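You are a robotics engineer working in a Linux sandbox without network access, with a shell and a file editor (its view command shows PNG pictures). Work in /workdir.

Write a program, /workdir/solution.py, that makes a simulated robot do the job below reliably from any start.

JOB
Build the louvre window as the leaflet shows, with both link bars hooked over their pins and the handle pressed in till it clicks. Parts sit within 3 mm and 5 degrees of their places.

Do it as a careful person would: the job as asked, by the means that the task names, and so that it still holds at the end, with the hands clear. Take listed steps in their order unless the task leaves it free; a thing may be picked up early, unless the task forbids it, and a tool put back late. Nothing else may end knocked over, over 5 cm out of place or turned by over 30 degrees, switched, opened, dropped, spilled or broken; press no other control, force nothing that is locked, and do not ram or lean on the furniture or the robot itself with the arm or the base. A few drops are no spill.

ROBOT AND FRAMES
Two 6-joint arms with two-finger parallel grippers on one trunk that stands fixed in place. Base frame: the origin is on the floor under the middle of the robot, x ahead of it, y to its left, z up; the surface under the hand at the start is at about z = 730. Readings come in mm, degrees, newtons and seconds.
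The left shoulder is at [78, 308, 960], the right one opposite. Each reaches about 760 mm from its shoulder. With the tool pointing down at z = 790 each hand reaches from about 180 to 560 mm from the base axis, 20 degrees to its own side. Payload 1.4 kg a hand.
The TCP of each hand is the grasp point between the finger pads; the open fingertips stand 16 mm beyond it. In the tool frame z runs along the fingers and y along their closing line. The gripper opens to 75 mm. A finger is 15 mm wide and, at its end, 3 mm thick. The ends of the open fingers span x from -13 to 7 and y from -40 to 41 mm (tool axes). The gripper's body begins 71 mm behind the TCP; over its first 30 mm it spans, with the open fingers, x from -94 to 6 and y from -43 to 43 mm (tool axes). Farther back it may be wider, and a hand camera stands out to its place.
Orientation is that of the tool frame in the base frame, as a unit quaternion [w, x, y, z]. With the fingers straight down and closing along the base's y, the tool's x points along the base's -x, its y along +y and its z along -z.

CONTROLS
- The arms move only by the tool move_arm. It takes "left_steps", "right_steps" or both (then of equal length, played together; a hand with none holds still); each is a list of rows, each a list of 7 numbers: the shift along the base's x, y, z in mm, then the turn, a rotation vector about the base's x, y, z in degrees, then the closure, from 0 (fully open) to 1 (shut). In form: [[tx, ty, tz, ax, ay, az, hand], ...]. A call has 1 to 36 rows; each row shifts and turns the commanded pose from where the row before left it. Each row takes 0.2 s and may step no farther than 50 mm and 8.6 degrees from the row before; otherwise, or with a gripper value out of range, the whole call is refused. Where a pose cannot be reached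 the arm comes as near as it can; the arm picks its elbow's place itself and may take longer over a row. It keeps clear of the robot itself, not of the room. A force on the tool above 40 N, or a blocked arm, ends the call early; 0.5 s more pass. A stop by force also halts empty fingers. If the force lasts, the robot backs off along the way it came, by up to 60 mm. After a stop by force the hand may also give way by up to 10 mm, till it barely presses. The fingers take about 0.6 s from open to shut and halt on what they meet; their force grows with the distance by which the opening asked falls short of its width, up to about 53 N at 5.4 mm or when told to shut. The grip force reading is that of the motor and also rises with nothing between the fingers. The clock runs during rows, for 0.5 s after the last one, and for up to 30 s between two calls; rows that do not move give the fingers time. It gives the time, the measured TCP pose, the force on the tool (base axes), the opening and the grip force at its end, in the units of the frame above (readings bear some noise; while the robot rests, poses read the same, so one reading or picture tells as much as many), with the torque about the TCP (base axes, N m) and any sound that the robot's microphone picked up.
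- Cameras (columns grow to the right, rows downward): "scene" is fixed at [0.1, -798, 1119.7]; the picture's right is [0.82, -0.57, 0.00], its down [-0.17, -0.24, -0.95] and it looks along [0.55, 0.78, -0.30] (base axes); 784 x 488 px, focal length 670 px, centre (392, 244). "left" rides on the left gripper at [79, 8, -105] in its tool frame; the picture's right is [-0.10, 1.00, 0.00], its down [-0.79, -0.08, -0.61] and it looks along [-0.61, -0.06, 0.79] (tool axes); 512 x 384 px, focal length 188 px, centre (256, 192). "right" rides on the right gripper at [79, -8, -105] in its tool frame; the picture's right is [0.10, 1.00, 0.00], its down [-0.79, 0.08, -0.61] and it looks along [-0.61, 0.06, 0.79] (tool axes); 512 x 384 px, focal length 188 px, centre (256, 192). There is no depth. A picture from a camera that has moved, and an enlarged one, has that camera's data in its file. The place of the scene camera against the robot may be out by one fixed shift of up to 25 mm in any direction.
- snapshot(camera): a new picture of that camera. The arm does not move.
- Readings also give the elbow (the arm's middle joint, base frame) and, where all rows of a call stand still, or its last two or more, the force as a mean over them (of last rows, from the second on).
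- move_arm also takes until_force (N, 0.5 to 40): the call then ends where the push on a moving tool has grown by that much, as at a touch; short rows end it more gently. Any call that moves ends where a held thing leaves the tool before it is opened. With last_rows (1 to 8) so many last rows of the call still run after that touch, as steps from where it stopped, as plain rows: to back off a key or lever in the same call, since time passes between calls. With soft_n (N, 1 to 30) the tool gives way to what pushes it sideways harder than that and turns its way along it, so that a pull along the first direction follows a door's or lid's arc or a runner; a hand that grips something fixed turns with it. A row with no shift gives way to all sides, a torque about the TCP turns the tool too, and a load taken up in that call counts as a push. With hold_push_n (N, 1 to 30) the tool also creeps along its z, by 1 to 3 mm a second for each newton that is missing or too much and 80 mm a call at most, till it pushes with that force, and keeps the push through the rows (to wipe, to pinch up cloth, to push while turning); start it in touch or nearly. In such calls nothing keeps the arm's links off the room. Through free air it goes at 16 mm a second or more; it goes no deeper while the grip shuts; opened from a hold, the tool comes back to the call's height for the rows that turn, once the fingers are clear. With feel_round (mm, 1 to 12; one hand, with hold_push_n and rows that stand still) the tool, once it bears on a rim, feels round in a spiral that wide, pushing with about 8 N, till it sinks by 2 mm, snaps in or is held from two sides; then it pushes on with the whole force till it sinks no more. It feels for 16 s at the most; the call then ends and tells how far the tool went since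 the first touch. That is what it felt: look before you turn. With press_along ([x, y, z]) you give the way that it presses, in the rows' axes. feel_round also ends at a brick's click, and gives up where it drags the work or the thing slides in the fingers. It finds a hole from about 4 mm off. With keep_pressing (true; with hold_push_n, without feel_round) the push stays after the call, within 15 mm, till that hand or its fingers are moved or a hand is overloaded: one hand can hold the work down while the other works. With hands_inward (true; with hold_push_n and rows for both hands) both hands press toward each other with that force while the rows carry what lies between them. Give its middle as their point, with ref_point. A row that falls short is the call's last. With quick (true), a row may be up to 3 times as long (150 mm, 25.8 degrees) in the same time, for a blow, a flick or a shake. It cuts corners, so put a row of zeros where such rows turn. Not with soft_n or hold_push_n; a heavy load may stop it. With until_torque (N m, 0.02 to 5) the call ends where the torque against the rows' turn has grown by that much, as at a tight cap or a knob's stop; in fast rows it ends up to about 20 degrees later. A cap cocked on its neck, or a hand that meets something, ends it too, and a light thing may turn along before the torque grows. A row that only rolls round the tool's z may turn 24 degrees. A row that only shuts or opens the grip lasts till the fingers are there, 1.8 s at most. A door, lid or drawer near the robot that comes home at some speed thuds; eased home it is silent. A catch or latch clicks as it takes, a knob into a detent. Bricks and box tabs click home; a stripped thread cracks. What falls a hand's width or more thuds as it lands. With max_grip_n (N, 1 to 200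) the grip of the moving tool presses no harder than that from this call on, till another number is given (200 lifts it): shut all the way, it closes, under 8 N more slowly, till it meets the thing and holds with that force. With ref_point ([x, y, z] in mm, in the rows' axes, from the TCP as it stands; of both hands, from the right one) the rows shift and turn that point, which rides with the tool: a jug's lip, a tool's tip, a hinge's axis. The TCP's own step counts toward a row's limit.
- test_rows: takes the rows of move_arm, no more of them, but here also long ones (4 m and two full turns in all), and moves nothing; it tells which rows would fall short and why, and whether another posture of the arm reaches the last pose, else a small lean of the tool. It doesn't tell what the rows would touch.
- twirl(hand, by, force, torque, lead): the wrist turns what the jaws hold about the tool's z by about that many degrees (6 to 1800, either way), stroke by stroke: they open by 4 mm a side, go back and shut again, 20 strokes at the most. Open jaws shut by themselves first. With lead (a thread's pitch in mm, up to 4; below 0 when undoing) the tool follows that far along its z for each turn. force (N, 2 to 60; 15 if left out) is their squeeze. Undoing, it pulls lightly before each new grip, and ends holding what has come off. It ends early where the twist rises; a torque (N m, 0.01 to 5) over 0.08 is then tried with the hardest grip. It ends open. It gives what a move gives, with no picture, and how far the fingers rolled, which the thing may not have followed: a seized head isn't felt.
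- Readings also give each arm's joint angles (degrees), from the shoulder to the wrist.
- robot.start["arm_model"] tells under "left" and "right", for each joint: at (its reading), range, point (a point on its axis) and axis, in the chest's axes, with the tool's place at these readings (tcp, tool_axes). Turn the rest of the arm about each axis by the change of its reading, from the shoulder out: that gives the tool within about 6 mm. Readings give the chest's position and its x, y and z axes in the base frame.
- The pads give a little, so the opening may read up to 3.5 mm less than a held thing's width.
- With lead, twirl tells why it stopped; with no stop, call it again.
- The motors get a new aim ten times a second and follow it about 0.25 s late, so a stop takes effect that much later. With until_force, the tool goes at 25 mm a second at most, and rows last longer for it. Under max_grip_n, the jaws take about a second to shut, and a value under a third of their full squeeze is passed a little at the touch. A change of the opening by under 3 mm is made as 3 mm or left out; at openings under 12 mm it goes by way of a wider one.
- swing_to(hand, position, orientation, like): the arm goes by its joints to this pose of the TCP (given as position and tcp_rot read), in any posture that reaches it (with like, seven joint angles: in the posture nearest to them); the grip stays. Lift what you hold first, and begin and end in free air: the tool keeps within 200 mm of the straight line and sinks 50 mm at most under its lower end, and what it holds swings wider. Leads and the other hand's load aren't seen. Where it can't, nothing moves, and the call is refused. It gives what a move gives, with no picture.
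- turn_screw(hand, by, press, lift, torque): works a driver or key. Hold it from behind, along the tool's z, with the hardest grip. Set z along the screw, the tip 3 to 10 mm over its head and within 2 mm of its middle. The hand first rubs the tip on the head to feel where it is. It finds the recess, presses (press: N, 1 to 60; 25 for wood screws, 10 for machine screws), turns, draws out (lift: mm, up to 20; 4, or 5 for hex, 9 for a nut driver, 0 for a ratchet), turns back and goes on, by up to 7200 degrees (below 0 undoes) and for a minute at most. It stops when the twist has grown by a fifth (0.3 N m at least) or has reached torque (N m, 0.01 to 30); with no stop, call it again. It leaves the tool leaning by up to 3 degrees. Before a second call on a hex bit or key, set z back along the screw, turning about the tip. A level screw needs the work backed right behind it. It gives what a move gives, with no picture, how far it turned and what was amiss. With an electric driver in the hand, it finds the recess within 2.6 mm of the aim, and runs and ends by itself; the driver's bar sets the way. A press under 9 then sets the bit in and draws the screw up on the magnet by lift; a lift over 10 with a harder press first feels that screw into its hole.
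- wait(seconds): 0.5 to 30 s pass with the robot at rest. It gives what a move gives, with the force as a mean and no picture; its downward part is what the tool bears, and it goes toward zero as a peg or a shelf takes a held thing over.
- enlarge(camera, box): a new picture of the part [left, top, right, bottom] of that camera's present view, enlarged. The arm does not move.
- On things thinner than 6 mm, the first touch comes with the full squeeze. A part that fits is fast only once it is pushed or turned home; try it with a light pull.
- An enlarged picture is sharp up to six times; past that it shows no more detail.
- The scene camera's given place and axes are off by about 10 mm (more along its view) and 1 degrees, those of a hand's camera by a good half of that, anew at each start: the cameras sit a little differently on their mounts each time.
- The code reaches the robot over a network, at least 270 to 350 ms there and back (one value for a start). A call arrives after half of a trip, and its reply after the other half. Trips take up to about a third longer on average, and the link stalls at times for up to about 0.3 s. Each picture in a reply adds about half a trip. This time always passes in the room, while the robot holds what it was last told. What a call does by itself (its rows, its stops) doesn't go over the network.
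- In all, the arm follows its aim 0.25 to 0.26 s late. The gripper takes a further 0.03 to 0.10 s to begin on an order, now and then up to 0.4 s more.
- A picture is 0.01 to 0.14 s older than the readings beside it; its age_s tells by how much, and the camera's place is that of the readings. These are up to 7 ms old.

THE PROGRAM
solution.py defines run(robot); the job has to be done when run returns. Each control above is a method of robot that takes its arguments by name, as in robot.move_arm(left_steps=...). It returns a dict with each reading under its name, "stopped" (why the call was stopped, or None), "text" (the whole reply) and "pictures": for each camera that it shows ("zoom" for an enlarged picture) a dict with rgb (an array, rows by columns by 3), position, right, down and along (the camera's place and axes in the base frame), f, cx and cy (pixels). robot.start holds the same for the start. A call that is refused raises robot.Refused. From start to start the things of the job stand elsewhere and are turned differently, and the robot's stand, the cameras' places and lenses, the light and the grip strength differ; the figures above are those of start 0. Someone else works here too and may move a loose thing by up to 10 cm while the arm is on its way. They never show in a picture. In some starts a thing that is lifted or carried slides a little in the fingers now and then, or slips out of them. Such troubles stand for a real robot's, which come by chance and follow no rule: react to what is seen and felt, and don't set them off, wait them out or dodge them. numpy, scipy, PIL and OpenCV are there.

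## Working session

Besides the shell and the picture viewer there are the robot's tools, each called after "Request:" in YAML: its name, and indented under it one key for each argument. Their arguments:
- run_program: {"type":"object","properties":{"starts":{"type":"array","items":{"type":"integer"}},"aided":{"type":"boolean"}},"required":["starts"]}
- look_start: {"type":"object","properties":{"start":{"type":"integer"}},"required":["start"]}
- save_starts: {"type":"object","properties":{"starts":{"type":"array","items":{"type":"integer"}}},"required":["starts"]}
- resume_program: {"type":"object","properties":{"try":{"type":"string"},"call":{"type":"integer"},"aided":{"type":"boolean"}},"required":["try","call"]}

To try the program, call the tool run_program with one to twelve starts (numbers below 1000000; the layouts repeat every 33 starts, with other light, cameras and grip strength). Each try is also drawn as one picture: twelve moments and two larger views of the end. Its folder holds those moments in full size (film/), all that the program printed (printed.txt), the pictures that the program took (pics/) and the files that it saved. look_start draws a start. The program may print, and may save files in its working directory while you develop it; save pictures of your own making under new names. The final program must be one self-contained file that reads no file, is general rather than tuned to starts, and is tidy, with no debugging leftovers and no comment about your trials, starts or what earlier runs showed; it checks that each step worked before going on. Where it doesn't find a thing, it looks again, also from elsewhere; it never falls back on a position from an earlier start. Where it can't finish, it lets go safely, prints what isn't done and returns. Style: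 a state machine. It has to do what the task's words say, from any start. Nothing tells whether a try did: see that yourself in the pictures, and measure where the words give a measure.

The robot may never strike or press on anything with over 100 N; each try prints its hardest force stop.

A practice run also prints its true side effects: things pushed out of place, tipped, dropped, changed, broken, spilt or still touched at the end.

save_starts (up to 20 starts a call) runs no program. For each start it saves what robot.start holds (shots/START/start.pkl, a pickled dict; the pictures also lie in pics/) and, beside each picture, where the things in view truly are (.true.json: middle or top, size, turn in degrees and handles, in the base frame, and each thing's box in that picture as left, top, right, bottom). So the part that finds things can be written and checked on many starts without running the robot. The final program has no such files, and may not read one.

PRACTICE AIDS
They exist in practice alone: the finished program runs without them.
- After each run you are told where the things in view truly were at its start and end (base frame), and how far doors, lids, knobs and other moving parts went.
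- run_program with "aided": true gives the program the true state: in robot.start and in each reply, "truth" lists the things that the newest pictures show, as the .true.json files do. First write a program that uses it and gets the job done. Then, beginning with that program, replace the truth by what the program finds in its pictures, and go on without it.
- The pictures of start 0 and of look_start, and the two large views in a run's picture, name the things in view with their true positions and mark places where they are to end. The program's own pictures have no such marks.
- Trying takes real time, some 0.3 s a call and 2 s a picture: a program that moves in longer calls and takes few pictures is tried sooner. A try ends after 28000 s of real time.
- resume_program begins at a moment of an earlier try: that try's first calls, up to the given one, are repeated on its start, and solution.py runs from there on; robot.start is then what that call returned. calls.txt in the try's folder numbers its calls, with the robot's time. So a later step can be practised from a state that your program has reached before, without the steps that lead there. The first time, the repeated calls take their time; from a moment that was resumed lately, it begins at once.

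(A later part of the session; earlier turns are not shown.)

```bash
cd /workdir; cat src/e_motion.py src/b_models.py
```

```text
# ---------------------------------------------------------------- calibration

class Calibration:
    """Finds the arms' errors from all sightings of the fingers and of landmarks that lie flat on the table."""

    DOUBT = np.r_[1, 0.4, 0.6, 2.5, 2, 2.8, 0.4, 0.6, 9, 2.5, 2.5, 0.45, 0.45, 3.5, 3.5, 6, 0.35, 0.35, 0.35]
    USUAL = np.array([20.0, 25, 100, 50, 90, 0])
    SCATTER = np.array([0.7, 0.7, 0.7, 0.12, 0.12, 0.12])
    FLAT = np.eye(6)[[0, 1, 5]]

    def __init__(self, arms):
        self.arms, self.landmarks = arms, []
        self.sightings = {arm: [] for arm in arms}

    def add(self, outline, on_hand=False):
        """Notes where a camera stood, in the axes of the thing that it saw."""
        view, thing = outline.view, outline.thing
        if not on_hand and thing not in self.landmarks:
            self.landmarks.append(thing)
        A, b = outline.equations()
        lever = about_origin(view.eye) @ np.kron(np.eye(2), thing.T[:3, :3])
        H, g = lever.T @ A @ lever, -lever.T @ b
        soften = np.linalg.inv(np.eye(6) + H * (self.SCATTER * (0.4 if on_hand else 1)) ** 2)
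        H = soften @ H + np.diag([1e-3] * 3 + [1e-2] * 3)
        seen = nudge(inv(thing.T) @ view.T, np.linalg.solve(H, soften @ g))
        landmark = -1 if on_hand else self.landmarks.index(thing)
        self.sightings[view.arm].append((view.motors, seen, np.linalg.cholesky((H + H.T) / 2).T, landmark))

    def misses(self, x):
        """Weighted misses for each row of x: both arms' errors, then a nudge for each landmark.

        Besides the sightings it counts that the fingertips usually lie within some mm of where they are read.
        """
        marks = nudge(np.array([thing.T for thing in self.landmarks]), x[:, 38:].reshape(len(x), -1, 3) @ self.FLAT)
        out = []
        for k, arm in enumerate(self.arms):
            errors = x[:, None, 19 * k:19 * k + 19]
            usual = arm.fk(self.USUAL + arm.deflection(self.USUAL, errors), arm.base(errors))
            out.append(gap(usual, arm.fk(self.USUAL, arm.drawn_base)) * [0.3, 0.17, 0.3, 0, 0, 0])
            if self.sightings[arm]:
                motors, seen, weights, landmark = map(np.array, zip(*self.sightings[arm]))
                cameras = np.where(landmark[:, None, None] < 0, arm.mount(errors),
                                   inv(marks)[:, landmark] @ arm.camera(motors, errors))
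                out.append(np.einsum("nij,xnj->xni", weights, gap(cameras, seen)))
        return np.concatenate(out, 1)

    def solve(self):
        prior = np.diag(1 / np.r_[self.DOUBT, self.DOUBT, [200, 200, 50] * len(self.landmarks)] ** 2)
        for _ in range(3):
            x = np.concatenate([arm.errors for arm in self.arms] + [np.zeros(3 * len(self.landmarks))])
            misses = self.misses(x + 0.001 * np.eye(len(x) + 1, len(x), -1))
            trust = (1 + np.sum(misses[0] ** 2, 1, keepdims=True) / 25) ** -0.5
            J, r = ((misses[1:] - misses[0]) * trust).reshape(len(x), -1).T / 0.001, (misses[0] * trust).ravel()
            x -= np.linalg.solve(J.T @ J + prior, J.T @ r + prior @ x)
            for k, arm in enumerate(self.arms):
                arm.errors = x[19 * k:19 * k + 19]
            for thing, step in zip(self.landmarks, x[38:].reshape(-1, 3)):
                thing.T = nudge(thing.T, step @ self.FLAT)
        self.cov, self.chi = np.linalg.inv(J.T @ J + prior), np.sum(misses[0] ** 2, 1)  #DEV


# ---------------------------------------------------------------- moving and looking

ROW_MM, ROW_DEGREES = 38.0, 7.0
CEILING = 1300.0
LEAST_STEP = np.array([0.08, 0.1, 0.1, 0.15, 0.2, 0.2])
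REST = np.array([-20.0, 5, 108, 67, 90, 0])
JOINT_COST = np.array([1.3, 1.3, 1.1, 1.0, 1.0, 0.9])
TRUNK = block((-150, 30), (-60, 60), (0, 600))
SLAB = block((-1, 1), (-1, 1), (0.92, 1)) * PLATFORM_CORNER - TABLE * UP
PLATFORM = Shape([SLAB, TRUNK], 400, boxes=[np.vstack([SLAB, [0, 0, 0]]), TRUNK])


def between(balls, others):
    """The least distance from each set of balls to the other balls."""
    flat = balls.reshape(-1, 4)
    low, high = (others[:, :3] - others[:, 3:]).min(0), (others[:, :3] + others[:, 3:]).max(0)
    near = np.maximum(low - flat[:, :3], flat[:, :3] - high).max(1) < flat[:, 3] + 60
    room = np.full(len(flat), 60.0)
    if near.any():
        room[near] = (cdist(flat[near, :3], others[:, :3]) - others[:, 3]).min(1) - flat[near, 3]
    return room.reshape(balls.shape[:-1]).min(-1)


def fill(path, step):
    """The joint path with points put in, so that no joint moves by more than step between two."""
    legs = [np.linspace(a, b, int(np.abs(b - a).max() / step) + 2)[1:] for a, b in zip(path[:-1], path[1:])]
    return np.vstack([path[0], *legs])


class Body:
    """The robot as a whole: takes pictures, and moves the arms clear of the things that it knows of."""

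    def __init__(self, robot):
        self.robot = robot
        self.left, self.right = self.arms = [Arm(side, robot.start) for side in ("left", "right")]
        self.things = []
        self.random = np.random.default_rng(0)
        self.clicks = 0

    def other(self, arm):
        return self.right if arm is self.left else self.left

    # -- room

    def balls(self, arm, q=None, opening=None, load=True):
        """The arm as balls, with the part that it holds."""
        q = arm.q if q is None else q
        balls = arm.balls(q, arm.opening if opening is None else opening)
        if load and arm.held:
            balls = np.concatenate([balls, carry(arm.fk(q) @ arm.grip, arm.held.shape.balls)], -2)
        return balls

    def apart(self, balls, skip=(), most=30.0):
        """The least distance from each set of balls to the things on the table, up to a bound."""
        return np.min([thing.clearance(balls, most) for thing in self.things if thing not in skip], 0)

    def clearance(self, balls, skip=(), most=30.0):
        """The same, with the table and the cloths that hang above it."""
        room = np.minimum(balls[..., 2] - balls[..., 3] - TABLE, CEILING - balls[..., 2] - balls[..., 3]).min(-1)
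        return np.minimum(room, self.apart(balls, skip, most))

    def room(self, arm, q, others, opening=None):
        """Clearance of the arm at these joint angles; the other arm counts as 12 mm thicker than it is."""
        balls = self.balls(arm, q, opening)
        return np.min([self.clearance(balls), between(balls, others) - 12, arm.own_room(q, balls)], 0)

    def route(self, arm, goal, others, opening=None, margin=14.0):
        """A short, free joint path to the goal, or None: a road map whose edges are checked when needed."""
        ends = np.array([arm.q, goal])
        ends_room = self.room(arm, ends, others, opening)
        if ends_room[1] < -2:
            dbg.log("goal blocked", arm.side, ends_room, self.clearance(self.balls(arm, goal, opening)))  #DEV
            return None

        def is_free(a, b):
            q = fill([a, b], 2.0)
            tools = arm.fk(np.vstack([q, ends]))[:, :3, 3]
            needed = np.minimum((ends_room - 2 + 0.25 * cdist(tools[:-2], tools[-2:])).min(1), margin)
            return all((self.room(arm, q[k::3], others, opening) >= needed[k::3]).all() for k in range(min(3, len(q))))

        if is_free(*ends):
            arm.trail.extend(ends)
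            return ends
        tools = arm.fk(ends)
        lifts = [shift(0, 0, h) @ tools for h in (40, 90, 150)] + [tools @ shift(0, 0, -h) for h in (50, 110)]
        nodes, more = ends, np.vstack([REST, arm.ik(np.vstack(lifts)), *arm.trail])
        cost, checked = np.zeros((0, 0)), set()
        for spread in (12, 20, 28):
            mix = np.clip(self.random.uniform(-0.4, 1.4, (500, 1)) + self.random.normal(0, 0.15, (500, 6)), 0, 1)
            more = np.vstack([more, ends[0] + mix * (ends[1] - ends[0]) + self.random.normal(0, spread, (500, 6))])
            more = more[arm.room(more) > 2][:280]
            nodes, more = np.vstack([nodes, more[self.room(arm, more, others, opening) > margin][:80]]), np.zeros((0, 6))
            known, cost = cost, cdist(nodes * JOINT_COST, nodes * JOINT_COST) ** 1.15 + 20
            cost[:len(known), :len(known)] = known
            for _ in range(120):
                lengths, before = dijkstra(cost, indices=0, return_predecessors=True)
                if np.isinf(lengths[1]):
                    break
                chain = [1]
                while chain[0]:
                    chain.insert(0, before[chain[0]])
                for edge in zip(chain[:-1], chain[1:]):
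                    if edge not in checked and not is_free(*nodes[list(edge)]):
                        cost[edge] = cost[edge[::-1]] = np.inf
                        break
                    checked.add(edge)
                else:
                    arm.trail.extend(nodes[chain])
                    return nodes[chain]
        dbg.log("no route", arm.side, ends_room, len(nodes), ends)  #DEV
        return None

    # -- moving

    @staticmethod
    def pace(arm, path, speed):
        """The joint path cut into rows of at most speed mm, eased in and out."""
        q = fill(path, 1.0)
        tools = arm.fk(q)
        steps = gap(tools[1:], tools[:-1])
        spin = np.maximum(norm(steps[:, 3:]), np.abs(np.diff(q, axis=0)).max(1))
        way = np.r_[0, np.cumsum(np.maximum(norm(steps[:, :3]) / speed, spin / min(ROW_DEGREES, speed / 2)) + 1e-9)]
        count = int(np.ceil(way[-1] + 0.9))
        strides = np.r_[0.55, np.ones(count - 2), 0.55] if count > 2 else np.ones(count)
        marks = np.cumsum(strides) / strides.sum() * way[-1]
        return np.stack([np.interp(marks, way, column) for column in q.T], -1)

    def call(self, method, **arguments):
        reply = getattr(self.robot, method)(**arguments)
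        if "left_position" in reply:
            for arm in self.arms:
                arm.read(reply)
        dbg.called(method, reply)  #DEV
        self.clicks += bool(re.search("snap|click", str(reply.get("heard"))))
        return reply

    def send(self, aims, rest=0):
        """Plays the arms' motor aims, a row for each, led by what the held part weighs; tells whether all rows were run."""
        rows, passed = {}, {}
        for arm, series in aims.items():
            leads, rows[arm], passed[arm] = arm.bearing(series), [], [arm.aim]
            tools = arm.fk(np.vstack([arm.aim + arm.lead, series + leads]), arm.drawn_base)
            for step, aim in zip(gap(tools[1:], tools[:-1]), series):
                parts = int(max(norm(step[:3]) / 49.5, norm(step[3:]) / 8.5)) + 1
                rows[arm] += [[*map(float, step / parts), arm.closure]] * parts
                passed[arm] += list(np.linspace(passed[arm][-1], aim, parts + 1)[1:])
            arm.aim, arm.lead = series[-1], leads[-1]
        count = max(map(len, rows.values())) + rest
        for arm in rows:
            rows[arm] += [[0.0] * 6 + [arm.closure]] * (count - len(rows[arm]))
        for k in range(0, count, 36):
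            reply = self.call("move_arm", **{arm.side + "_steps": rows[arm][k:k + 36] for arm in rows})
            short = re.search(r"out of reach.*?row (\d+)", reply["text"])
            if reply["stopped"] or short:
                dbg.log("CUT", reply["stopped"], [l for l in reply["text"].splitlines() if "out of reach" in l])  #DEV
                for arm in rows:
                    last = [arm.motors] if reply["stopped"] else passed[arm][:k + int(short[1]) + 1][-2:]
                    arm.aim = np.clip(arm.motors, np.min(last, 0), np.max(last, 0))
                    arm.lead = arm.bearing(arm.aim) * (not reply["stopped"])
                return False
        return True

    def follow(self, plans, rest=0, trust=0.35):
        """Moves the arms through rows of true joint angles; each aim leads its joint by that joint's friction.

        In free air, a joint that slid to its end tells where its aim really is; trust is the share taken over.
        """
        aims, ends = {}, {}
        for arm, rows in plans.items():
            motors, aim, slid, aims[arm] = arm.motors, arm.aim, np.zeros(6), []
            for q in rows:
                step = q - arm.deflection(q) - motors
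                onward = step * slid > 0
                moves = onward | (np.abs(step) > LEAST_STEP)
                slid = np.where(moves, slid * onward + step, slid)
                motors = motors + step * moves
                aim = np.where(moves, motors + arm.friction(q) * np.sign(step), aim)
                aims[arm].append(aim)
            ends[arm] = motors, np.abs(slid) > 0.25
        done = self.send({arm: np.array(series) for arm, series in aims.items()}, rest)
        dbg.moved(self, plans, done)  #DEV
        if any(arm.held and arm.opening < SHUT for arm in self.arms):
            raise Setback("the part has slipped out")
        if not done:
            raise Stopped("an arm was stopped on its way")
        for arm, (motors, telling) in ends.items():
            arm.aim = arm.aim + trust * np.clip(arm.motors - motors, -1.5, 1.5) * telling

    def ways(self, goals):
        """Rows that take the arms to their goals, in an order in which they can go one after the other; or None."""
        for order in itertools.permutations(goals):
            plans, at = {}, {}
            for arm in order:
                other, opening = self.other(arm), arm.opening if arm.held else FULL_OPENING * (1 - arm.closure)
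                path = self.route(arm, goals[arm], self.balls(other, at.get(other)), opening)
                if path is None:
                    break
                plans[arm], at[arm] = self.pace(arm, path, ROW_MM), goals[arm]
            else:
                return plans
        return None

    def travel(self, goals):
        """Takes one or both arms to joint goals through free air; where they bar each other, by way of their rests."""
        for _ in range(5):
            out = [{arm: REST} for arm in self.arms if np.abs(arm.q - REST).max() > 4]
            plans = next(filter(None, map(self.ways, [goals, *out])), None)
            if plans is None:
                break
            for some in [plans] if self.keep_apart(plans) else [{arm: plans[arm]} for arm in plans]:
                self.follow(some)
                for arm, rows in some.items():
                    self.take_stock(arm, rows[-1])
            if all(np.abs(arm.q - q).max() < 4 for arm, q in goals.items()):
                return
        raise Setback("there is no free way for the arms")

    def take_stock(self, arm, q):
        """An arm that ends far from its goal in free air has met something, or else its aim was not where it was thought."""
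        miss = arm.q - q
        excess = miss - np.clip(miss, -1.5, 1.5)
        if excess.any() and norm(arm.force) > 13:
            self.ease_off(arm)
            raise Stopped(f"the {arm.side} arm has met something")
        arm.aim = arm.aim + excess

    def ease_off(self, arm, rows=3):
        self.send({arm: np.linspace(arm.aim, arm.motors, rows + 1)[1:]})

    def keep_apart(self, plans):
        if len(plans) < 2:
            return True
        count = max(map(len, plans.values()))
        one, two = (self.balls(arm, rows[np.minimum(np.arange(count), len(rows) - 1)]) for arm, rows in plans.items())
        return min(between(a, b) for a, b in zip(one, two)) > 30

    def line(self, arm, *poses):
        """Joint angles along straight lines through tool poses."""
        lines = []
        for start, goal in zip(poses, poses[1:]):
            step = gap(goal, start)
            count = int(max(norm(step[:3]) / 6, norm(step[3:]) / 3)) + 2
            lines.append(arm.ik(nudge(start, np.linspace(0, 1, count)[:, None] * step), margin=-1.5))
        if np.isnan(np.vstack(lines)).any():
            raise Setback(f"the {arm.side} hand can't go straight to where it should")
        return np.vstack(lines)

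    def glide(self, arm, *goals, speed=15.0, trust=0.35):
        """Moves the tool along straight lines through the poses."""
        self.follow({arm: self.pace(arm, self.line(arm, arm.tool, *goals), speed)}, trust=trust)

    def settle(self, arm, goal, way, within, points=np.zeros((1, 3))):
        """Comes to a pose in free air along a way, with all joints sliding to the last.

        It tries again while points that ride with the tool miss their places.
        """
        q, before = self.line(arm, goal, shift(*(-8 * way)) @ goal)[[0, -1]]
        run_up = np.copysign(np.maximum(np.abs(before - q), 0.5), before - q + 0.05)
        far = False
        for _ in range(4):
            rows = self.pace(arm, self.line(arm, arm.tool, arm.fk(q + run_up)), 15)
            self.follow({arm: np.vstack([rows, q + np.outer([0.65, 0.35, 0.12, 0], run_up)])}, trust=0.65)
            miss = put(arm.tool, points) - put(goal, points)
            if norm(miss - 0.65 * np.outer(miss @ way, way)).max() < within:
                return
            if far and norm(miss).max() > 6:
                raise Setback(f"something is in the {arm.side} hand's way")
            far = norm(miss).max() > 6

    def bear_down(self, arm, goal, force, point):
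        """Moves to a pose while pushing down with a force at a point, and eases off again."""
        q = self.pace(arm, self.line(arm, arm.tool, goal), 10)
        leads = arm.yielding(q, -force * UP, put(arm.fk(q) @ inv(arm.tool), point))
        rising = np.linspace(arm.q, q[0] + leads[0], 3 + int(force / 5))[1:]
        with contextlib.suppress(Stopped):
            self.follow({arm: np.vstack([rising, q + leads])}, rest=1, trust=0)
        self.ease_off(arm, 2 + int(force / 10))

    def set_fingers(self, arm, opening):
        arm.closure = float(np.clip(1 - opening / FULL_OPENING, 0, 1))
        self.send({each: each.aim[None] for each in self.arms if each is arm or each.held})

    # -- looking

    def look(self, arm, points=None, margin=12.0):
        """A picture from a hand's camera: its whole view, or the part that holds the points, with a margin (mm)."""
        if points is None:
            picture = self.call("snapshot", camera=arm.side)["pictures"][arm.side]
        else:
            whole = arm.lens
            size, local = np.array(whole["rgb"].shape[1::-1]), put(inv(arm.camera(arm.motors)), points)
            depth = np.maximum(local[:, 2:], 30)
            pixels, rim = local[:, :2] / depth * whole["f"] + [whole["cx"], whole["cy"]], margin * whole["f"] / depth
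            low, high = np.clip([(pixels - rim).min(0), (pixels + rim).max(0)], 0, size)
            span = size * np.clip(((high - low) / size).max(), 1 / 6, 1)
            corner = np.clip((low + high - span) / 2, 0, size - span)
            box = [int(edge) for edge in np.r_[corner, corner + span].round()]
            picture = self.call("enlarge", camera=arm.side, box=box)["pictures"]["zoom"]
        view = View(picture, arm, np.vstack([self.balls(each, load=False) for each in self.arms]))
        dbg.seen(view)  #DEV
        return view

    def vantage(self, arm, points, distances, cost, others, skip=()):
        """Joint angles from which the arm's camera has a free sight of the points, or None.

        cost(directions, q) rates the directions from the points to the camera; a degree of travel counts 1.
        The others are the other arm's balls in each of its postures; in the first it must not block the sight.
        Places with a straight way to the arm's rest go first.
        """
        count, target = 16000, points.mean(0)
        rise = np.arcsin(self.random.uniform(0.45, 1, count))
        azimuth, roll = self.random.uniform(-np.pi, np.pi, (2, count))
        directions = np.c_[np.cos(rise) * np.cos(azimuth), np.cos(rise) * np.sin(azimuth), np.sin(rise)]
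        eyes = target + directions * self.random.uniform(*distances, (count, 1))
        rays = np.c_[self.random.uniform(-0.55, 0.55, count), self.random.uniform(-0.55, -0.25, count), np.ones(count)]
        cameras = heading(-directions, np.c_[np.cos(roll), np.sin(roll), 0 * roll], eyes) @ inv(heading(rays, [1, 0, 0]))
        q = arm.ik(cameras @ inv(arm.mount()), margin=5)
        directions, eyes, cameras, q = (each[np.isfinite(q[:, 0])] for each in (directions, eyes, cameras, q))
        local = put(inv(cameras), points)
        u, v = np.abs(local[..., 0] / local[..., 2]), local[..., 1] / local[..., 2]
        share = np.clip((PLATFORM_CORNER[2] - points[:, 2]) / (eyes[:, 2:] - points[:, 2]), 0, 1)
        behind_platform = (PLATFORM_CORNER[0] - points[:, 0] - share * (eyes[:, :1] - points[:, 0])) / 200
        lost = np.max([u - 1.25, -0.95 - v, v + 0.1 - 0.3 * np.maximum(u - 0.35, 0), behind_platform], 0)
        costs = norm((q - arm.q) * JOINT_COST) + cost(directions, q) + 1500 * np.clip(lost, 0, 0.3).mean(1)
        options = []
        for batch in np.array_split(np.argsort(costs)[:800], 20):
            for k in batch[self.room(arm, q[batch], np.vstack(others)) > 20] if len(batch) and len(options) < 50 else ():
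                sight = beads(target + 45 * directions[k], eyes[k], 4, 8)
                if self.clearance(sight, skip) > 0 and between(sight, others[0]) > 15:
                    options.append(q[k])
                    if self.room(arm, fill([REST, q[k]], 5), others[0]).min() > 12:
                        return q[k]
        return options[0] if options else None


# ---------------------------------------------------------------- the parts, each in its own axes

JAMB, SOCKET_X, SOCKET_PITCH, FRAME_TOP = 107.0, 119.0, 88.0, 45.0
BUSH, BUSH_TOP = (139.0, -44.0), 62.0
PIN_Z, NOTCH_TOP, BAR_X, HANDLE_Z, BOSS = 76.0, 17.0, 115.3, 45.7, (92.0, 0.0)


def loop(x, y, z):
    return [(x[0], y[0], z), (x[1], y[0], z), (x[1], y[1], z), (x[0], y[1], z), (x[0], y[0], z)], UP


def frame_shape():
    """Origin on the table under its middle, +x toward the jamb with the bush."""
    solids = [block((s * 128, s * 150), (-153, 153), (2, FRAME_TOP)) for s in (-1, 1)]
    solids += [block((-128, 128), (s * 135, s * 153), (2, FRAME_TOP)) for s in (-1, 1)]
    solids += [block((s * 110, s * 128), (-135, 135), (4, FRAME_TOP)) for s in (-1, 1)]
    solids += [rod("z", BUSH, [(FRAME_TOP, 9.5), (BUSH_TOP, 9.5)])]
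    lines = [loop((x - 4, x + 4), (y - 8, y + 8), FRAME_TOP)
             for x in (-SOCKET_X, SOCKET_X) for y in (-SOCKET_PITCH, 0, SOCKET_PITCH)]
    lines += [([(s * 128, -135, FRAME_TOP), (s * 128, 135, FRAME_TOP)], UP) for s in (-1, 1)]
    hole = rod("z", BUSH, [(BUSH_TOP, 5)], 12)
    shape = Shape(solids, 8, lines + [(np.vstack([hole, hole[:1]]), UP)])
    shape.weight[(shape.solid < 0) & (np.abs(np.abs(shape.points[:, 0]) - SOCKET_X) < 5)] = 4
    shape.weight[shape.points[:, 2] < 5] = 0.4
    return shape


def frame_marks():
    """Pairs of spots at the height of the frame's top, the first lighter than the second, with their weights."""
    rows = [(x, y + side, x, y, 4) for x in (-SOCKET_X, SOCKET_X) for y in (-SOCKET_PITCH, 0, SOCKET_PITCH)
            for side in (-22, 22)]
    for s, t in itertools.product((-1, 1), np.linspace(-1, 1, 8)):
        rows += [(s * 143, t * 140, s * 157, t * 140, 1), (s * 117, t * 115, s * 103, t * 115, 1),
                 (t * 140, s * 146, t * 140, s * 160, 1), (t * 95, s * 142, t * 95, s * 128, 1)]
    rows = np.array(rows, float)
    return np.c_[np.vstack([rows[:, :2], rows[:, 2:4]]), np.full(2 * len(rows), FRAME_TOP)], rows[:, 4]


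def clip_shape():
    """Origin at the foot, z up the channel, +x toward the tongue and the pin."""
    solids = [block((-16.5, 2.5), (s * 3, s * 6), (3.5, 84)) for s in (-1, 1)]
    solids += [np.vstack([block((-16.5, 2.5), (s * 3, s * 6), [84]), block((-16.5, 2.5), (s * 5.5, s * 6), [90])])
               for s in (-1, 1)]
    solids += [block((-0.5, 2.5), (-3, 3), (3.5, 90)), block((-16.5, 2.5), (-6, 6), (0, 3.5)),
               block((2.5, 16), (-8, 8), (40, 50)),
               np.vstack([block((8, 16), (-8, 8), (18, 40)), block((10, 14), (-6, 6), [14])]),
               *(rod("x", (0, PIN_Z), [(a, r), (b, r)], 16) for a, b, r in ((2.5, 5, 5), (5, 11.5, 3), (11.5, 14, 5)))]
    boxes = [block((-16.5, 2.5), (-6, 6), (0, 90)), block((2.5, 16), (-8, 8), (14, 50)),
             block((2.5, 14), (-5, 5), (71, 81))]
    balls = [beads((x, 0, 5), (x, 0, 85), 6.3) for x in (-11, -3)] + [beads((9, 0, 20), (9, 0, 43), 8.5), (9, 0, 76, 6)]
    spots = np.vstack([block((-12, -2), [0], np.linspace(5, 85, 8)), block([12], [0], (22, 33, 45))])
    return Shape(solids, 3, boxes=boxes, balls=np.vstack(balls), colour="dark", spots=spots)


def slat_shape():
    """Origin in the middle of the lower edge, x along it."""
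    x, z = grid(np.linspace(-101, 101, 25), np.linspace(4, 96, 12))
    return Shape([block((-105.5, 105.5), (-2.5, 2.5), (0, 100))], 6, balls=np.c_[x, 0 * x, z, 0 * x + 4],
                 colour="green", spots=block(np.linspace(-100, 100, 9), [0], (30, 65, 99)), load=2.5)


def bar_shape():
    """Origin in the middle of the notched edge, x along it."""
    stops = np.array([-111.2, -SOCKET_PITCH, 0, SOCKET_PITCH, 111.2])
    teeth = [np.vstack([block((a + 3.2, b - 3.2), (-2, 2), (4.5, NOTCH_TOP)), block((a + 6, b - 6), (-1, 1), [0])])
             for a, b in zip(stops[:-1], stops[1:])]
    balls = np.vstack([beads((-105, 0, z), (105, 0, z), 3.5, 7) for z in (3.5, 12, 20.5)])
    return Shape([block((-108, 108), (-2, 2), (NOTCH_TOP, 24)), *teeth], 4, boxes=[block((-108, 108), (-2, 2), (0, 24))],
                 balls=balls, colour="gleaming", spots=block(np.linspace(-105, 105, 22), [0], [24]), load=0.5)


def handle_shape():
    """Origin at the end of the shank, z toward the grip."""
    solids = [rod("z", (0, 0), rings) for rings in ([(0, 4), (35, 4)], [(35, 4.5), (41, 8), (70, 8.8), (79, 6)])]
    balls = np.vstack([beads((0, 0, 4), (0, 0, 36), 4.2), beads((0, 0, 44), (0, 0, 71), 9)])
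    return Shape(solids, 3, balls=balls, colour="dark", spots=block((-3, 3), (-3, 3), (43, 53, 63, 74)))


def tray_shape():
    """Origin on the table, x toward the boss that holds the handle."""
    spots = list(itertools.product((-90, -30, 30), (-32, 32)))
    pockets = [block((x - 11.5, x + 11.5), (y - 14, y + 14), (6, 18)) for x, y in spots]
    return Shape([block((-108, 115), (-50, 50), (0, 6)), *pockets, rod("z", BOSS, [(6, 12), (22, 12)])], 5,
                 [loop((x - 6.5, x + 6.5), (y - 9.5, y + 9.5), 18) for x, y in spots],
                 colour="orange", spots=block(np.linspace(-100, 107, 8), (-43, 0, 43), [6]))


def leaflet_shape():
    """A board that leans back; origin in the middle of its foot, x away from the reader."""
    x, y = grid(np.linspace(8, 124, 5), np.linspace(-196, 196, 8))
    steps = [block((z / 2, 195), (-210, 210), (z, z + 14)) for z in range(0, 255, 14)]
    return Shape([np.vstack([block((0, 2), (-210, 210), [0]), block((132, 134), (-210, 210), [265])])], 10,
                 boxes=steps, colour="pale", spots=np.c_[x, y, 2 * x])


CLIP, SLAT, BAR, HANDLE, TRAY = clip_shape(), slat_shape(), bar_shape(), handle_shape(), tray_shape()
FRAME, LEAFLET = frame_shape(), leaflet_shape()
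RACKS = {BAR: Shape([block((x - 10, x + 10), (-20, 20), (0, 14)) for x in (-45, 45)], 20),
         SLAT: Shape([block((x - 14, x + 14), (-28, 28), (0, 40)) for x in (-65, 65)], 20)}
FRAME_MARKS, FRAME_WEIGHTS = frame_marks()
```

```bash
cd /workdir; sed -n 224,285p src/g_plans.py; sed -n 1,72p src/f_scene.py
```

```text
        paths, tools = paths[::2, some], tools[able]
        q = arm.ik(shift(0, 0, 3) @ paths @ tools)
        costs = efforts[some] + self.strain(arm, q) + 80 * (1 + tools[:, 2, 2]) + norm(balls[able, :3] - part.centre)
        for k in np.argsort(costs)[:min(500, np.isfinite(costs).sum())]:
            hand = arm.balls(q[:, k], 0.0)
            if min(self.clearance(hand, [part, *self.loose(CLIP)]).min() - 2, arm.own_room(q[:, k], hand).min() - 8) > 0:
                return Drag(costs[k] + DRAG_COST / 2, arm, part, tools[k], paths[-1, k])
        return None

    def plan_lay_down(self, arm, count=40000):
        """A tool pose at which the held part touches a free part of the table and lies as low as it can."""
        part = arm.held
        parts = pose(Rotation.random(count, self.random).as_matrix()) @ shift(*-part.shape.centre)
        balls = carry(parts, part.shape.balls[::len(part.shape.balls) // 40 + 1])
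        heights = -(balls[..., 2] - balls[..., 3]).min(1)
        x, y = self.random.uniform([300, -480], [620, 480], (count, 2)).T
        tools = shift(x, y, TABLE + heights) @ parts @ inv(arm.grip)
        q = arm.ik(shift(0, 0, [[0], [45]]) @ tools)
        hand = carry(tools, hand_balls(arm.width + 16)[::6])
        costs = self.strain(arm, q) + 4 * heights + np.where((hand[..., 2] - hand[..., 3]).min(1) > TABLE + 3, 0, np.inf)
        best = np.argsort(costs)[:min(600, np.isfinite(costs).sum())]
        costs = costs[best] + self.comfort(arm, carry(tools[best] @ arm.grip, part.shape.balls), [])
        for k in best[np.argsort(costs)]:
            hand = self.balls(arm, q[:, k], arm.width + 16, load=False)
            if min(self.clearance(hand).min(), arm.own_room(q[:, k], hand).min()) > 2:
                return tools[k]
        raise Setback("there is no free place on the table")

    def meeting(self, giver, kind, grasp, width):
        """Joint angles at which the other hand can come in to this grasp on the giver's part, with their cost."""
        taker, count = self.other(giver), 30000
        axes = Rotation.random(count, self.random).as_matrix()
        places = self.random.uniform([250, -170, TABLE + 130], [480, 200, TABLE + 300], (count, 3))
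        parts = pose(axes, places) @ shift(*-kind.shape.centre)
        parts = parts[np.isfinite(giver.ik(parts @ inv(giver.grip), margin=6)[:, 0])]
        ways = shift(0, 0, [[0], [-BACK_OFF]])
        gives, takes = giver.ik(parts @ inv(giver.grip) @ ways, margin=6), taker.ik(parts @ grasp @ ways, margin=6)
        costs = (self.strain(giver, gives) + self.strain(taker, takes) + 0.2 * (parts[:, 2, 3] - TABLE)
                 + 0.2 * (norm(gives[0] - giver.q) + norm(takes[0] - Calibration.USUAL)))
        for k in np.argsort(costs)[:min(60, np.isfinite(costs).sum())]:
            one, two = self.balls(giver, gives[:, k]), taker.balls(takes[:, k], width + 24)
            links = sum(map(len, LINK_BALLS))
            apart = min(between(one[0, :links], two[0]), between(two[0, :links], one[0]))
            rooms = [self.clearance(one).min(), self.clearance(two).min(), apart - 10, between(one[0], two[1]) + 12,
                     giver.own_room(gives[:, k], one).min() + 20, taker.own_room(takes[:, k], two).min() + 20]
            if min(rooms) > 25:
                return costs[k], gives[0, k], takes[1, k]
        return None

    def plan_handover(self, giver, step):
        """The other hand's grasp, its width, and the joint angles of both arms as that hand comes in."""
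        kind, plans = step.kind, []
        costs = kind.beside(inv(giver.grip)) + self.prospects(step)[self.other(giver)]
        for tried, k in enumerate(np.argsort(costs)[:min(24, np.isfinite(costs).sum())]):
            if plans and tried >= 5:
                break
            meeting = self.meeting(giver, kind, kind.grasps[k], kind.widths[k])
            if meeting:
                plans.append((costs[k] + meeting[0], kind.grasps[k], kind.widths[k], *meeting[1:]))
        if not plans:
            raise Setback(f"the {kind.name} can't be passed to the other hand")
        return min(plans, key=lambda plan: plan[0])[1:]
# ---------------------------------------------------------------- finding things

WORKPLACE = np.array([400.0, 50.0, TABLE + 30])
UNKNOWN = Shape([block((150, 900), (-900, 900), (0, 125)), block((500, 900), (-900, 900), (0, 190)),
                 block((570, 900), (-900, 900), (0, 270))], 900)
LOW_THINGS = Shape([block((150, 900), (-900, 900), (0, 110))], 900)
OUTSKIRTS = Shape([block((150, 900), (-900, -600), (0, 110)), block((150, 900), (580, 900), (0, 110)),
                   block((660, 900), (360, 900), (0, 270)), block((840, 900), (-900, 900), (0, 400))], 900)
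FLAT_DOUBT = np.array([15, 15, 0.01, 0.01, 0.01, 8])
IN_RACK = np.array([3, 3.5, 2, 0.6, 0.6, 0.9])
SURE = 0.62


def levelled(T):
    """The nearest pose that stands flat on the table."""
    return heading(UP, T[:3, 0], [*T[:2, 3], TABLE])


class Scene(Body):
    """Finds the frame and the parts, and keeps track of them."""

    def __init__(self, robot):
        super().__init__(robot)
        self.forget()

    def forget(self):
        """Starts with nothing known of the table, and keeps the arms above all that may be on it."""
        self.frame, self.unknown = None, Thing(UNKNOWN, shift(0, 0, TABLE))
        self.things = [Thing(PLATFORM, shift(0, 0, TABLE)), self.unknown, Thing(OUTSKIRTS, shift(0, 0, TABLE))]
        self.calibration, self.wide_views = Calibration(self.arms), []

    def loose(self, shape):
        return [thing for thing in self.things if thing.shape is shape and thing.seat is None]

    def seated(self):
        return [thing for thing in self.things if thing.seat is not None]

    def move_frame(self, T):
        self.frame.T = T
        for part in self.seated():
            part.T = T @ part.seat

    def solids(self):
        """The things that pictures show as modelled, held ones included."""
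        things = self.things + [arm.held for arm in self.arms if arm.held]
        return [thing for thing in things if thing.shape not in (UNKNOWN, LOW_THINGS, OUTSKIRTS, *RACKS.values())]

    def visit(self, wishes):
        """Takes arms to where they see points: {arm: (points, distances, cost of the directions and joint angles)}."""
        goals = {arm: REST for arm in self.arms if arm not in wishes}
        for arm, wish in wishes.items():
            other = self.other(arm)
            q = np.array([0.0, 0, 90, 80, 90, 0]) if other in wishes and other not in goals else goals.get(other)
            goals[arm] = self.vantage(arm, *wish, [self.balls(other, q)], skip=[self.unknown])
            if goals[arm] is None:
                raise Setback(f"the {arm.side} hand finds no place to look from")
        self.travel(goals)

    def tour(self, points, distances, count):
        """Takes arms, one stop after the other, to see their points from directions far apart: {arm: points}."""
        earlier = {arm: [] for arm in points}

        def cost(arm):
            whim = self.random.normal(0, 40, 3)
            return lambda directions, q: 200 * (1 - directions[:, 2]) + directions @ whim - 320 * np.minimum(
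                cdist(directions, [-UP, *earlier[arm]]).min(1), 0.75)

        for _ in range(count):
            self.visit({arm: (points[arm], distances, cost(arm)) for arm in points})
            for arm in points:
                earlier[arm].append(unit(arm.camera(arm.motors)[:3, 3] - points[arm].mean(0)))
            yield
```

```bash
cd /workdir; sed -n 560,705p runs/029_start60/out.txt | cut -c1-200
```

```text
[1969]    move right 6 to [355.3  45.4 846.9] err [-0.3 -0.4 -0.6] dq [-0.   0.   0.1 -0.1 -0.1 -0.2] F [1.4 0.7 1.1] w 3.7 
[1974]    move right 7 to [355.4  45.4 824.9] err [ 0.8 -0.1  0.4] dq [-0.2  0.  -0.1 -0.  -0.4 -0.1] F [-0.6 -0.2  0.1] w 3.7 
[1974] peck 0 0 [-0.7  0.3  1.9 -0.7 -0.1  2.5] [-0.6 -0.2  0.1]
[1978]    move right 2 to [355.4  45.4 822.9] err [0.4 0.1 1.2] dq [-0.1  0.  -0.3  0.3 -0.2 -0.1] F [-0.6  0.7  0.2] w 3.7 
[1985]    move right 5 to [339.4  31.2 800.5] err [14.6 14.4 21. ] dq [-0.  -2.  -1.7 -1.3  0.4 -0.1] F [ 0.9 -0.5  6. ] w 3.7 
[1989] pressed 7 0 [-0.   0.1 -0.3 -0.   0.1  0.8] [-3.1 -2.7 -0.9]
[1994]    move right 3 to [348.7  43.6 858. ] err [ 1.8 -1.3  3.6] dq [-0.3 -0.1 -0.6  0.7 -0.1 -0.4] F [-0.7 -3.3 -1.4] w 13.8 
[1994] STATE checking call 392 step 9
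[1997] FIT 139 frame right 0.80 1473 [ 1.3 -0.7 -0.5 -0.1 -0.  -0.2] 
[2003] FIT 140 frame left 0.72 1528 [ 3.4 -1.5  3.2  0.2  0.1 -0.2] 
[2007] FIT 141 part [82.] 0.82 702 [ 0.5 -0.8  0.4 -1.4  0.1 -0. ] | in frame [-116.1   -0.4   79.4] true [-116.2    0.1   79. ] tilt 1 yaw -180.0
[2009] FIT 142 gauge 0.83 700 [ 0.4 -0.6  0.1 -2.  -0.1 -0.1] | in frame [-116.    -0.4   79.1] true [-116.2    0.1   79. ] tilt 1 yaw -180.0
[2009] seated a link bar 0.83 [-0.4  0.7  0.1]
[2009] STATE choosing call 396 step 10
[2011] picks [('left', array([ 410., -202.,  750.]), 65, 0), ('right', array([ 410., -202.,  750.]), 368, 0)]
[2011] STATE picking call 396 step 10
[2025]    move right 14 to [ 301.8 -385.8  940.6] err [-1.3  0.4  0.8] dq [ 0.  -0.4  0.2  0.1  0.1  0.1] F [ 2.2 -1.2  0.2] w 13.8 
[2025]    move left 25 to [ 330.9 -194.7  805.4] err [-3.8  2.9 -1.6] dq [ 0.1 -0.7  1.6 -0.3 -0.5  0.3] F [-4.4  8.5  0.8] w 27.6 
[2027] FIT 143 part [63.] 0.63 253 [-0.6  0.9 -1.5 -0.6 -0.2 -0.2] | err [-2.5 -3.3  0.5]
[2031]    move left 7 to [ 341.6 -197.1  778.2] err [-0.3 -0.6 -1.6] dq [ 0.1 -0.1  0.5 -0.7  0.1  0. ] F [-3.6  6.9  0.5] w 27.6 
[2033]    move left 4 to [ 349.8 -200.   760.2] err [-0.5  0.4  1.5] dq [ 0.  -0.7  1.2 -0.7  0.1  0.1] F [-2.5  4.3  0.2] w 27.6 
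[2044] closed left short 1.7 width 12.7 4 [-1.2  6.2  2.4  0.9  0.8  1.1]
[2049]    move left 4 to [ 332.1 -192.3  807.6] err [2.6 1.7 3.8] dq [-0.3 -0.9  1.1 -0.7 -0.1 -0.4] F [ 4.5 -8.3 -1.5] w 27.6 
[2049] SETBACK the fingers did not close on the part as they should
[2049] STATE recovering call 403 step 10
[2049] STATE choosing call 403 step 10
[2051] picks [('left', array([ 410., -201.,  749.]), 83, 340), ('right', array([ 410., -201.,  749.]), 379, 340)]
[2051] STATE searching call 403 step 10
[2061]    move left 19 to [303.9 385.9 942.3] err [1.6 0.1 3.5] dq [ 0.1  0.2 -1.   0.8 -0.1  0. ] F [4.6 1.  0.8] w 27.6 
[2061]    move right 12 to [ 398.7 -329.7  971.4] err [1.2 0.3 1.7] dq [-0.1  0.2 -0.5  0.2 -0.3  0.1] F [ 0.9 -0.4 -0.8] w 13.8 
[2068]    move left 2 to [303.9 385.9 942.3] err [1.3 0.2 1.5] dq [ 0.   0.2 -0.5  0.3 -0.1  0. ] F [2.8 0.9 0.4] w 27.6 
[2068]    move right 17 to [342.9 -66.2 989. ] err [ 0.3 -0.5 -0.7] dq [-0.2  0.4 -0.5  0.6 -0.3  0.1] F [-0.3 -4.8 -0.3] w 13.8 
[2072]    move left 1 to [303.9 385.9 942.3] err [0.3 0.1 0.4] dq [-0.   0.1 -0.2  0.2 -0.1 -0.1] F [ 1.7 -0.9  1.5] w 27.6 
[2072]    move right 5 to [371.3  -7.3 926.5] err [ 0.5  0.3 -0.2] dq [-0.1  0.2 -0.4  0.3 -0.1  0. ] F [-0.9 -4.4  0.4] w 13.8 
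[2075] standing gleaming [(array([ 410.1, -195.8,  738.4,    0. ,   -0. ,    0.2]), 0.65)]
[2076] stray [ 411.4 -196.2  749.3] 0.65 0.55 1082 [ 0. -0.  1.]
[2076] FIT 144 strays
[2076] STATE choosing call 409 step 10
[2078] picks [('left', array([ 411., -196.,  749.]), 73, 118), ('right', array([ 411., -196.,  749.]), 375, 118)]
[2078] STATE searching call 409 step 10
[2088]    move left 1 to [303.9 385.9 942.3] err [-0.3 -0.3 -0.5] dq [-0.   0.1  0.1 -0.  -0.1 -0.1] F [2.8 0.4 0.4] w 27.6 
[2088]    move right 16 to [ 460.7 -336.2  890.3] err [ 2.2 -0.3  0.1] dq [ 0.1  0.3 -0.5 -0.   0.2  0.3] F [ 5.  -1.9  0.3] w 13.8 
[2094]    move left 1 to [303.9 385.9 942.3] err [-0.4 -0.2 -0.5] dq [-0.   0.   0.1 -0.  -0.1 -0.1] F [2.2 0.5 0.4] w 27.6 
[2094]    move right 9 to [ 426.3 -158.4  974.3] err [0.9 0.2 2.1] dq [-0.1  0.2 -0.8  0.5 -0.2 -0.2] F [-0.9  1.3 -0.5] w 13.8 
[2102]    move left 1 to [303.9 385.9 942.3] err [ 0.  -0.1  0. ] dq [-0.   0.  -0.   0.  -0.1 -0.1] F [-0.8 -0.2 -1.1] w 27.6 
[2102]    move right 16 to [ 278.1 -139.9  902.4] err [-1.2  1.1 -0.1] dq [ 0.3 -0.1  0.1  0.1  0.   0.5] F [2.  1.7 0.3] w 13.8 
[2104] standing gleaming [(array([ 411.6, -196.2,  737.7,   -0. ,   -0. ,   -0.3]), 0.59)]
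[2105] stray [ 411.6 -196.7  750.7] 0.59 0.66 1136 [ 0. -0.  1.]
[2105] FIT 145 strays
[2105] STATE choosing call 415 step 10
[2106] picks [('left', array([ 412., -197.,  751.]), 59, 77), ('right', array([ 412., -197.,  751.]), 376, 77)]
[2106] STATE picking call 415 step 10
[2115]    move right 10 to [ 301.8 -385.8  940.6] err [-0.7 -0.1 -0.1] dq [-0.2  0.1 -0.   0.2 -0.2 -0.2] F [-2.1  0.4  0. ] w 13.8 
[2115]    move left 19 to [ 344.4 -187.9  806. ] err [-0.9  1.4 -4. ] dq [-0.   0.2  0.4 -0.2 -0.2  0.1] F [-4.4  7.6  0.7] w 27.6 
[2118] FIT 146 part [51.] 0.51 210 [ 2.2 -2.9  1.4 -0.   0.4  0.2] | err [ 1.8 -3.6  4.1]
[2120]    move left 7 to [ 358.2 -195.2  782.5] err [-1.3 -0.9 -1.8] dq [ 0.2  0.2  0.  -0.1  0.3  0.3] F [-2.7  4.8  1.2] w 27.6 
[2122]    move left 6 to [ 358.2 -195.2  782.5] err [ 0.7 -3.9  2.9] dq [-0.   0.7 -2.   0.8 -0.6 -0.2] F [-1.3  2.4  1. ] w 27.6 
[2124]    move left 6 to [ 358.2 -195.2  782.5] err [ 1.5 -1.5  2.4] dq [-0.   0.2 -0.8  0.3  0.2  0.1] F [-1.7  2.6  0.8] w 27.6 
[2126]    move left 6 to [ 358.2 -195.2  782.5] err [-1.   1.4 -1.1] dq [ 0.1 -0.7  1.6 -0.9  0.1  0.2] F [-1.4  1.1  1.9] w 27.6 
[2128]    move left 4 to [ 366.2 -198.1  764.4] err [-0.5  1.7  1.2] dq [-0.1 -0.5  0.7  0.  -0.3 -0.3] F [-4.   5.2  0.9] w 27.6 
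[2136] closed left short 1.6 width 12.2 4 [-0.2  4.9  2.2  0.8  1.1  0.5]
[2140]    move left 4 to [ 349.  -190.3  810.9] err [2.3 1.5 1.1] dq [-0.3  0.2 -0.8  0.7 -0.2 -0.4] F [ 1.3 -1.1 -0.3] w 28.3 
[2140] SETBACK the fingers did not close on the part as they should
[2140] STATE recovering call 425 step 10
[2140] STATE choosing call 425 step 10
[2141] picks [('left', array([ 414., -200.,  752.]), 72, 400), ('right', array([ 414., -200.,  752.]), 373, 400)]
[2141] STATE searching call 425 step 10
[2150]    move left 19 to [303.9 385.9 942.3] err [0.8 0.7 0. ] dq [-0.   0.4 -0.4  0.2  0.1 -0. ] F [2.9 0.6 1.3] w 28.3 
[2150]    move right 10 to [ 322.4 -255.8  989.8] err [-1.   0.4 -0.3] dq [ 0.  -0.3  0.3 -0.1 -0.   0.2] F [1.7 0.  1.2] w 13.8 
[2160]    move left 1 to [303.9 385.9 942.3] err [ 0.2  0.7 -0.1] dq [-0.1  0.2 -0.2  0.1  0.1 -0. ] F [1.4 0.4 0.7] w 28.3 
[2160]    move right 21 to [366.9 -66.7 952.8] err [ 1.7 -0.4 -2.1] dq [-0.4  0.2  0.1 -0.4 -0.3 -0.3] F [-1.3 -2.6 -1.2] w 13.8 
[2166]    move left 1 to [303.9 385.9 942.3] err [ 0.2  0.7 -0.1] dq [-0.1  0.2 -0.2  0.1  0.1 -0. ] F [ 1.4 -0.1  0.2] w 28.3 
[2166]    move right 12 to [ 251.1 -150.7  970.9] err [-0.3  0.   0.4] dq [ 0.  -0.1 -0.   0.1 -0.   0.1] F [ 1.3  1.2 -0.1] w 13.8 
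[2169] standing gleaming [(array([ 410.5, -194.5,  737.3,    0. ,    0. ,    0.1]), 0.69)]
[2170] stray [ 411.1 -194.4  749.5] 0.69 0.62 1109 [ 0. -0.  1.]
[2170] FIT 147 strays
[2170] STATE choosing call 431 step 10
[2172] picks [('left', array([ 411., -194.,  750.]), 79, 153), ('right', array([ 411., -194.,  750.]), 373, 153)]
[2172] STATE searching call 431 step 10
[2180]    move left 1 to [303.9 385.9 942.3] err [-0.   1.  -0.2] dq [-0.1  0.2 -0.2  0.1  0.1 -0.1] F [-0.4 -0.7  0. ] w 28.3 
[2180]    move right 5 to [ 347.1 -133.8  914.6] err [-0.9  2.7 -1.2] dq [ 0.4  0.4 -0.3  0.1 -0.1  0.4] F [-0.5 -0.4 -0.7] w 13.8 
[2188]    move left 1 to [303.9 385.9 942.3] err [ 0.   0.5 -0.2] dq [ 0.   0.2 -0.1  0.1  0.1 -0.2] F [ 0.3  0.3 -0.1] w 28.3 
[2188]    move right 22 to [268.6 -96.2 894.5] err [ 0.7 -0.3  1.6] dq [-0.2 -0.2 -0.2  0.1 -0.1 -0.3] F [ 0.8 -0.7 -0.8] w 13.8 
[2193]    move left 1 to [303.9 385.9 942.3] err [ 0.2  0.2 -0.3] dq [ 0.   0.2 -0.1  0.1  0.1  0. ] F [ 1.3 -0.3  0. ] w 28.3 
[2193]    move right 7 to [ 261.6 -198.6  902.9] err [-1.2 -0.3 -0.2] dq [ 0.3 -0.1  0.1  0.3  0.1  0.3] F [2.4 2.5 0.5] w 13.8 
[2196] standing gleaming [(array([ 411.8, -196.9,  734.2,    0. ,   -0. ,   -0. ]), 0.43)]
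[2197] stray [ 411.4 -196.   746.9] 0.43 0.52 816 [-0. -0.  1.]
[2197] FIT 148 strays
[2197] STATE choosing call 437 step 10
[2199] picks [('left', array([ 411., -196.,  747.]), 77, 152), ('right', array([ 411., -196.,  747.]), 380, 152)]
[2199] STATE picking call 437 step 10
[2207]    move right 11 to [ 301.8 -385.8  940.6] err [ 0.1 -0.8 -0.6] dq [-0.1  0.2 -0.1  0.  -0.  -0.3] F [-2.5  1.3 -1. ] w 13.8 
[2207]    move left 19 to [ 344.6 -187.5  804.6] err [-1.4 -0.4 -1.9] dq [ 0.2  0.6 -0.9  0.7  0.2  0.1] F [-3.9  7.9 -0.6] w 28.3 
[2209] FIT 149 part [44.] 0.44 180 [-0.1 -4.4 -0.6 -0.2  0.2  0. ] | err [-0.7 -4.4 -1.7]
[2209] SETBACK the link bar is not where it was
[2209] STATE recovering call 439 step 10
[2209] STATE choosing call 439 step 10
[2210] picks [('left', array([ 411., -196.,  747.]), 92, 460), ('right', array([ 411., -196.,  747.]), 387, 460)]
[2210] STATE searching call 439 step 10
[2219]    move left 19 to [303.9 385.9 942.3] err [ 1.6 -0.6  0.7] dq [ 0.4  0.3 -0.5  0.2  0.2  0.1] F [3.8 0.  1.4] w 28.3 
[2219]    move right 10 to [ 348.2 -259.3  986.5] err [ 1.7 -0.5  3.4] dq [-0.2 -0.4 -0.3 -0.1 -0.   0.2] F [ 0.6 -0.7  0.6] w 13.8 
[2227]    move left 1 to [303.9 385.9 942.3] err [1.5 0.1 0.4] dq [ 0.2  0.3 -0.4  0.1  0.2  0.2] F [ 2.2 -1.   0.5] w 28.3 
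[2227]    move right 20 to [295.1 -48.4 961.2] err [ 0.7 -0.6 -1.5] dq [-0.2  0.5 -0.2  0.2 -0.   0.1] F [ 0.8 -1.1  0.1] w 13.8 
[2232]    move left 1 to [303.9 385.9 942.3] err [0.1 0.5 0.3] dq [-0.   0.1 -0.2  0.1  0.2  0.1] F [2.1 0.3 0.8] w 28.3 
[2232]    move right 6 to [ 259.9 -174.5  991.9] err [1.  0.5 0.1] dq [-0.1  0.2 -0.1 -0.1  0.2 -0.1] F [-0.2  2.7  0.2] w 13.8 
[2236] standing gleaming [(array([ 409.5, -194.8,  737.4,   -0. ,    0. ,    0.1]), 0.46)]
[2236] stray [ 410.5 -196.   752.2] 0.46 0.59 1015 [-0. -0.  1.]
[2236] FIT 150 strays
[2236] STATE choosing call 445 step 10
[2238] picks [('left', array([ 411., -196.,  752.]), 68, 225), ('right', array([ 411., -196.,  752.]), 374, 225)]
[2238] STATE searching call 445 step 10
[2246]    move left 1 to [303.9 385.9 942.3] err [-0.2  0.6  0.2] dq [-0.   0.1 -0.1  0.1  0.2  0.1] F [1.3 1.  0.1] w 28.3 
[2246]    move right 7 to [ 276.9 -108.2  916. ] err [-0.2 -1.  -2.9] dq [-0.   0.4  0.4 -0.4  0.  -0.2] F [0.5 1.6 1. ] w 13.8 
[2253]    move left 1 to [303.9 385.9 942.3] err [-0.4  0.6  0.2] dq [-0.1  0.1 -0.1  0.1  0.2  0.1] F [ 1.7 -0.2  0.8] w 28.3 
[2253]    move right 17 to [ 353.2 -296.8  939.5] err [-0.8 -0.2 -1.1] dq [0.  0.2 0.1 0.1 0.1 0.2] F [-2.1  0.5 -0.7] w 13.8 
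[2262]    move left 1 to [303.9 385.9 942.3] err [-0.4  0.7  0.1] dq [-0.1  0.1 -0.1  0.1  0.2  0.2] F [ 1.2 -0.4  0.7] w 28.3 
[2262]    move right 18 to [ 261.7 -195.4  875.7] err [ 0.5 -0.4  1.5] dq [ 0.2 -0.1 -0.3  0.4  0.5  0.3] F [2.5 0.7 1.1] w 13.8 
[2265] standing gleaming [(array([ 411.6, -194.7,  734.2,   -0. ,   -0. ,    0.1]), 0.53)]
[2267] stray [ 411.9 -194.6  746.6] 0.53 0.54 905 [-0.  0.  1.]
[2267] FIT 151 strays
[2267] STATE choosing call 451 step 10
[2269] picks [('left', array([ 412., -195.,  747.]), 91, 212), ('right', array([ 412., -195.,  747.]), 386, 212)]
[2269] STATE searching call 451 step 10
[2278]    move left 1 to [303.9 385.9 942.3] err [-0.6  0.5  0. ] dq [-0.1  0.  -0.   0.1  0.1 -0.1] F [ 2.5  0.5 -0.5] w 28.3 
[2278]    move right 8 to [ 267.9 -366.9  967.9] err [-0.7  0.9  0. ] dq [ 0.2  0.2 -0.2  0.5  0.   0.3] F [-2.   0.2 -1.8] w 13.8 
[2285]    move left 1 to [303.9 385.9 942.3] err [-0.7  0.5  0. ] dq [-0.1  0.   0.   0.1  0.1 -0.1] F [2.4 0.2 0.4] w 28.3 
[2286]    move right 23 to [ 328.6 -551.5  949.9] err [-0.5  0.6 -1.6] dq [ 0.   0.4 -0.2  0.4  0.2 -0.1] F [-0.7  2.7 -1.6] w 13.8 
[2293]    move left 1 to [303.9 385.9 942.3] err [-0.8  0.5 -0.1] dq [-0.1  0.   0.   0.1  0.1 -0.1] F [2.  0.1 0.5] w 28.3 
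[2293]    move right 15 to [ 338.2 -278.5  911.9] err [-0.5 -0.3  1.1] dq [-0.1 -0.5  0.3 -0.1 -0.1  0.1] F [3.2 0.4 0.6] w 13.8 
[2296] standing gleaming []
[2296] FIT 152 strays
[2309] stray [ 199.8 -304.3  785.5] 0.61 0.35 370 [-0.5  0.6 -0.6]
[2309] stray [ 202.5 -564.5  744.3] 0.45 0.30 327 [0.  0.6 0.8]
[2310] FIT 153 strays
[2310] STATE choosing call 457 step 10
[2312] picks [('left', array([ 412., -195.,  747.]), 95, 272), ('right', array([ 412., -195.,  747.]), 390, 272)]
[2312] STATE picking call 457 step 10
[2333]    move right 17 to [ 301.8 -385.8  940.6] err [-0.3  0.4  0.3] dq [-0.1 -0.  -0.   0.1 -0.2 -0.2] F [ 1.5 -0.5  0.3] w 13.8 
[2333]    move left 19 to [ 345.  -187.   804.2] err [-2.   2.2 -2.1] dq [ 0.1 -0.7  1.7 -0.9  0.1  0.3] F [-0.2 -1.8  0.5] w 28.3 
[2335] FIT 154 part [47.] 0.47 198 [ 0.8 -6.   0.1 -0.2  0.1 -0.1] | err [ 0.7 -4.6 -1.3]
[2335] SETBACK the link bar is not where it was
[2335] STATE recovering call 459 step 10
[2335] STATE giving_up call 459 step 10
[2335] STATE parking call 459 step 10
[2342]    move left 19 to [303.9 385.9 942.3] err [-0.8 -1.5  2.3] dq [ 0.2 -0.2 -0.3  0.6  0.   0.1] F [3.4 0.  0.7] w 28.3 
[2342]    move right 1 to [ 301.8 -385.8  940.6] err [-1.3 -1.1  0.3] dq [-0.2 -0.1  0.   0.1  0.1 -0.3] F [ 2.3 -1.   0.2] w 13.8 
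```

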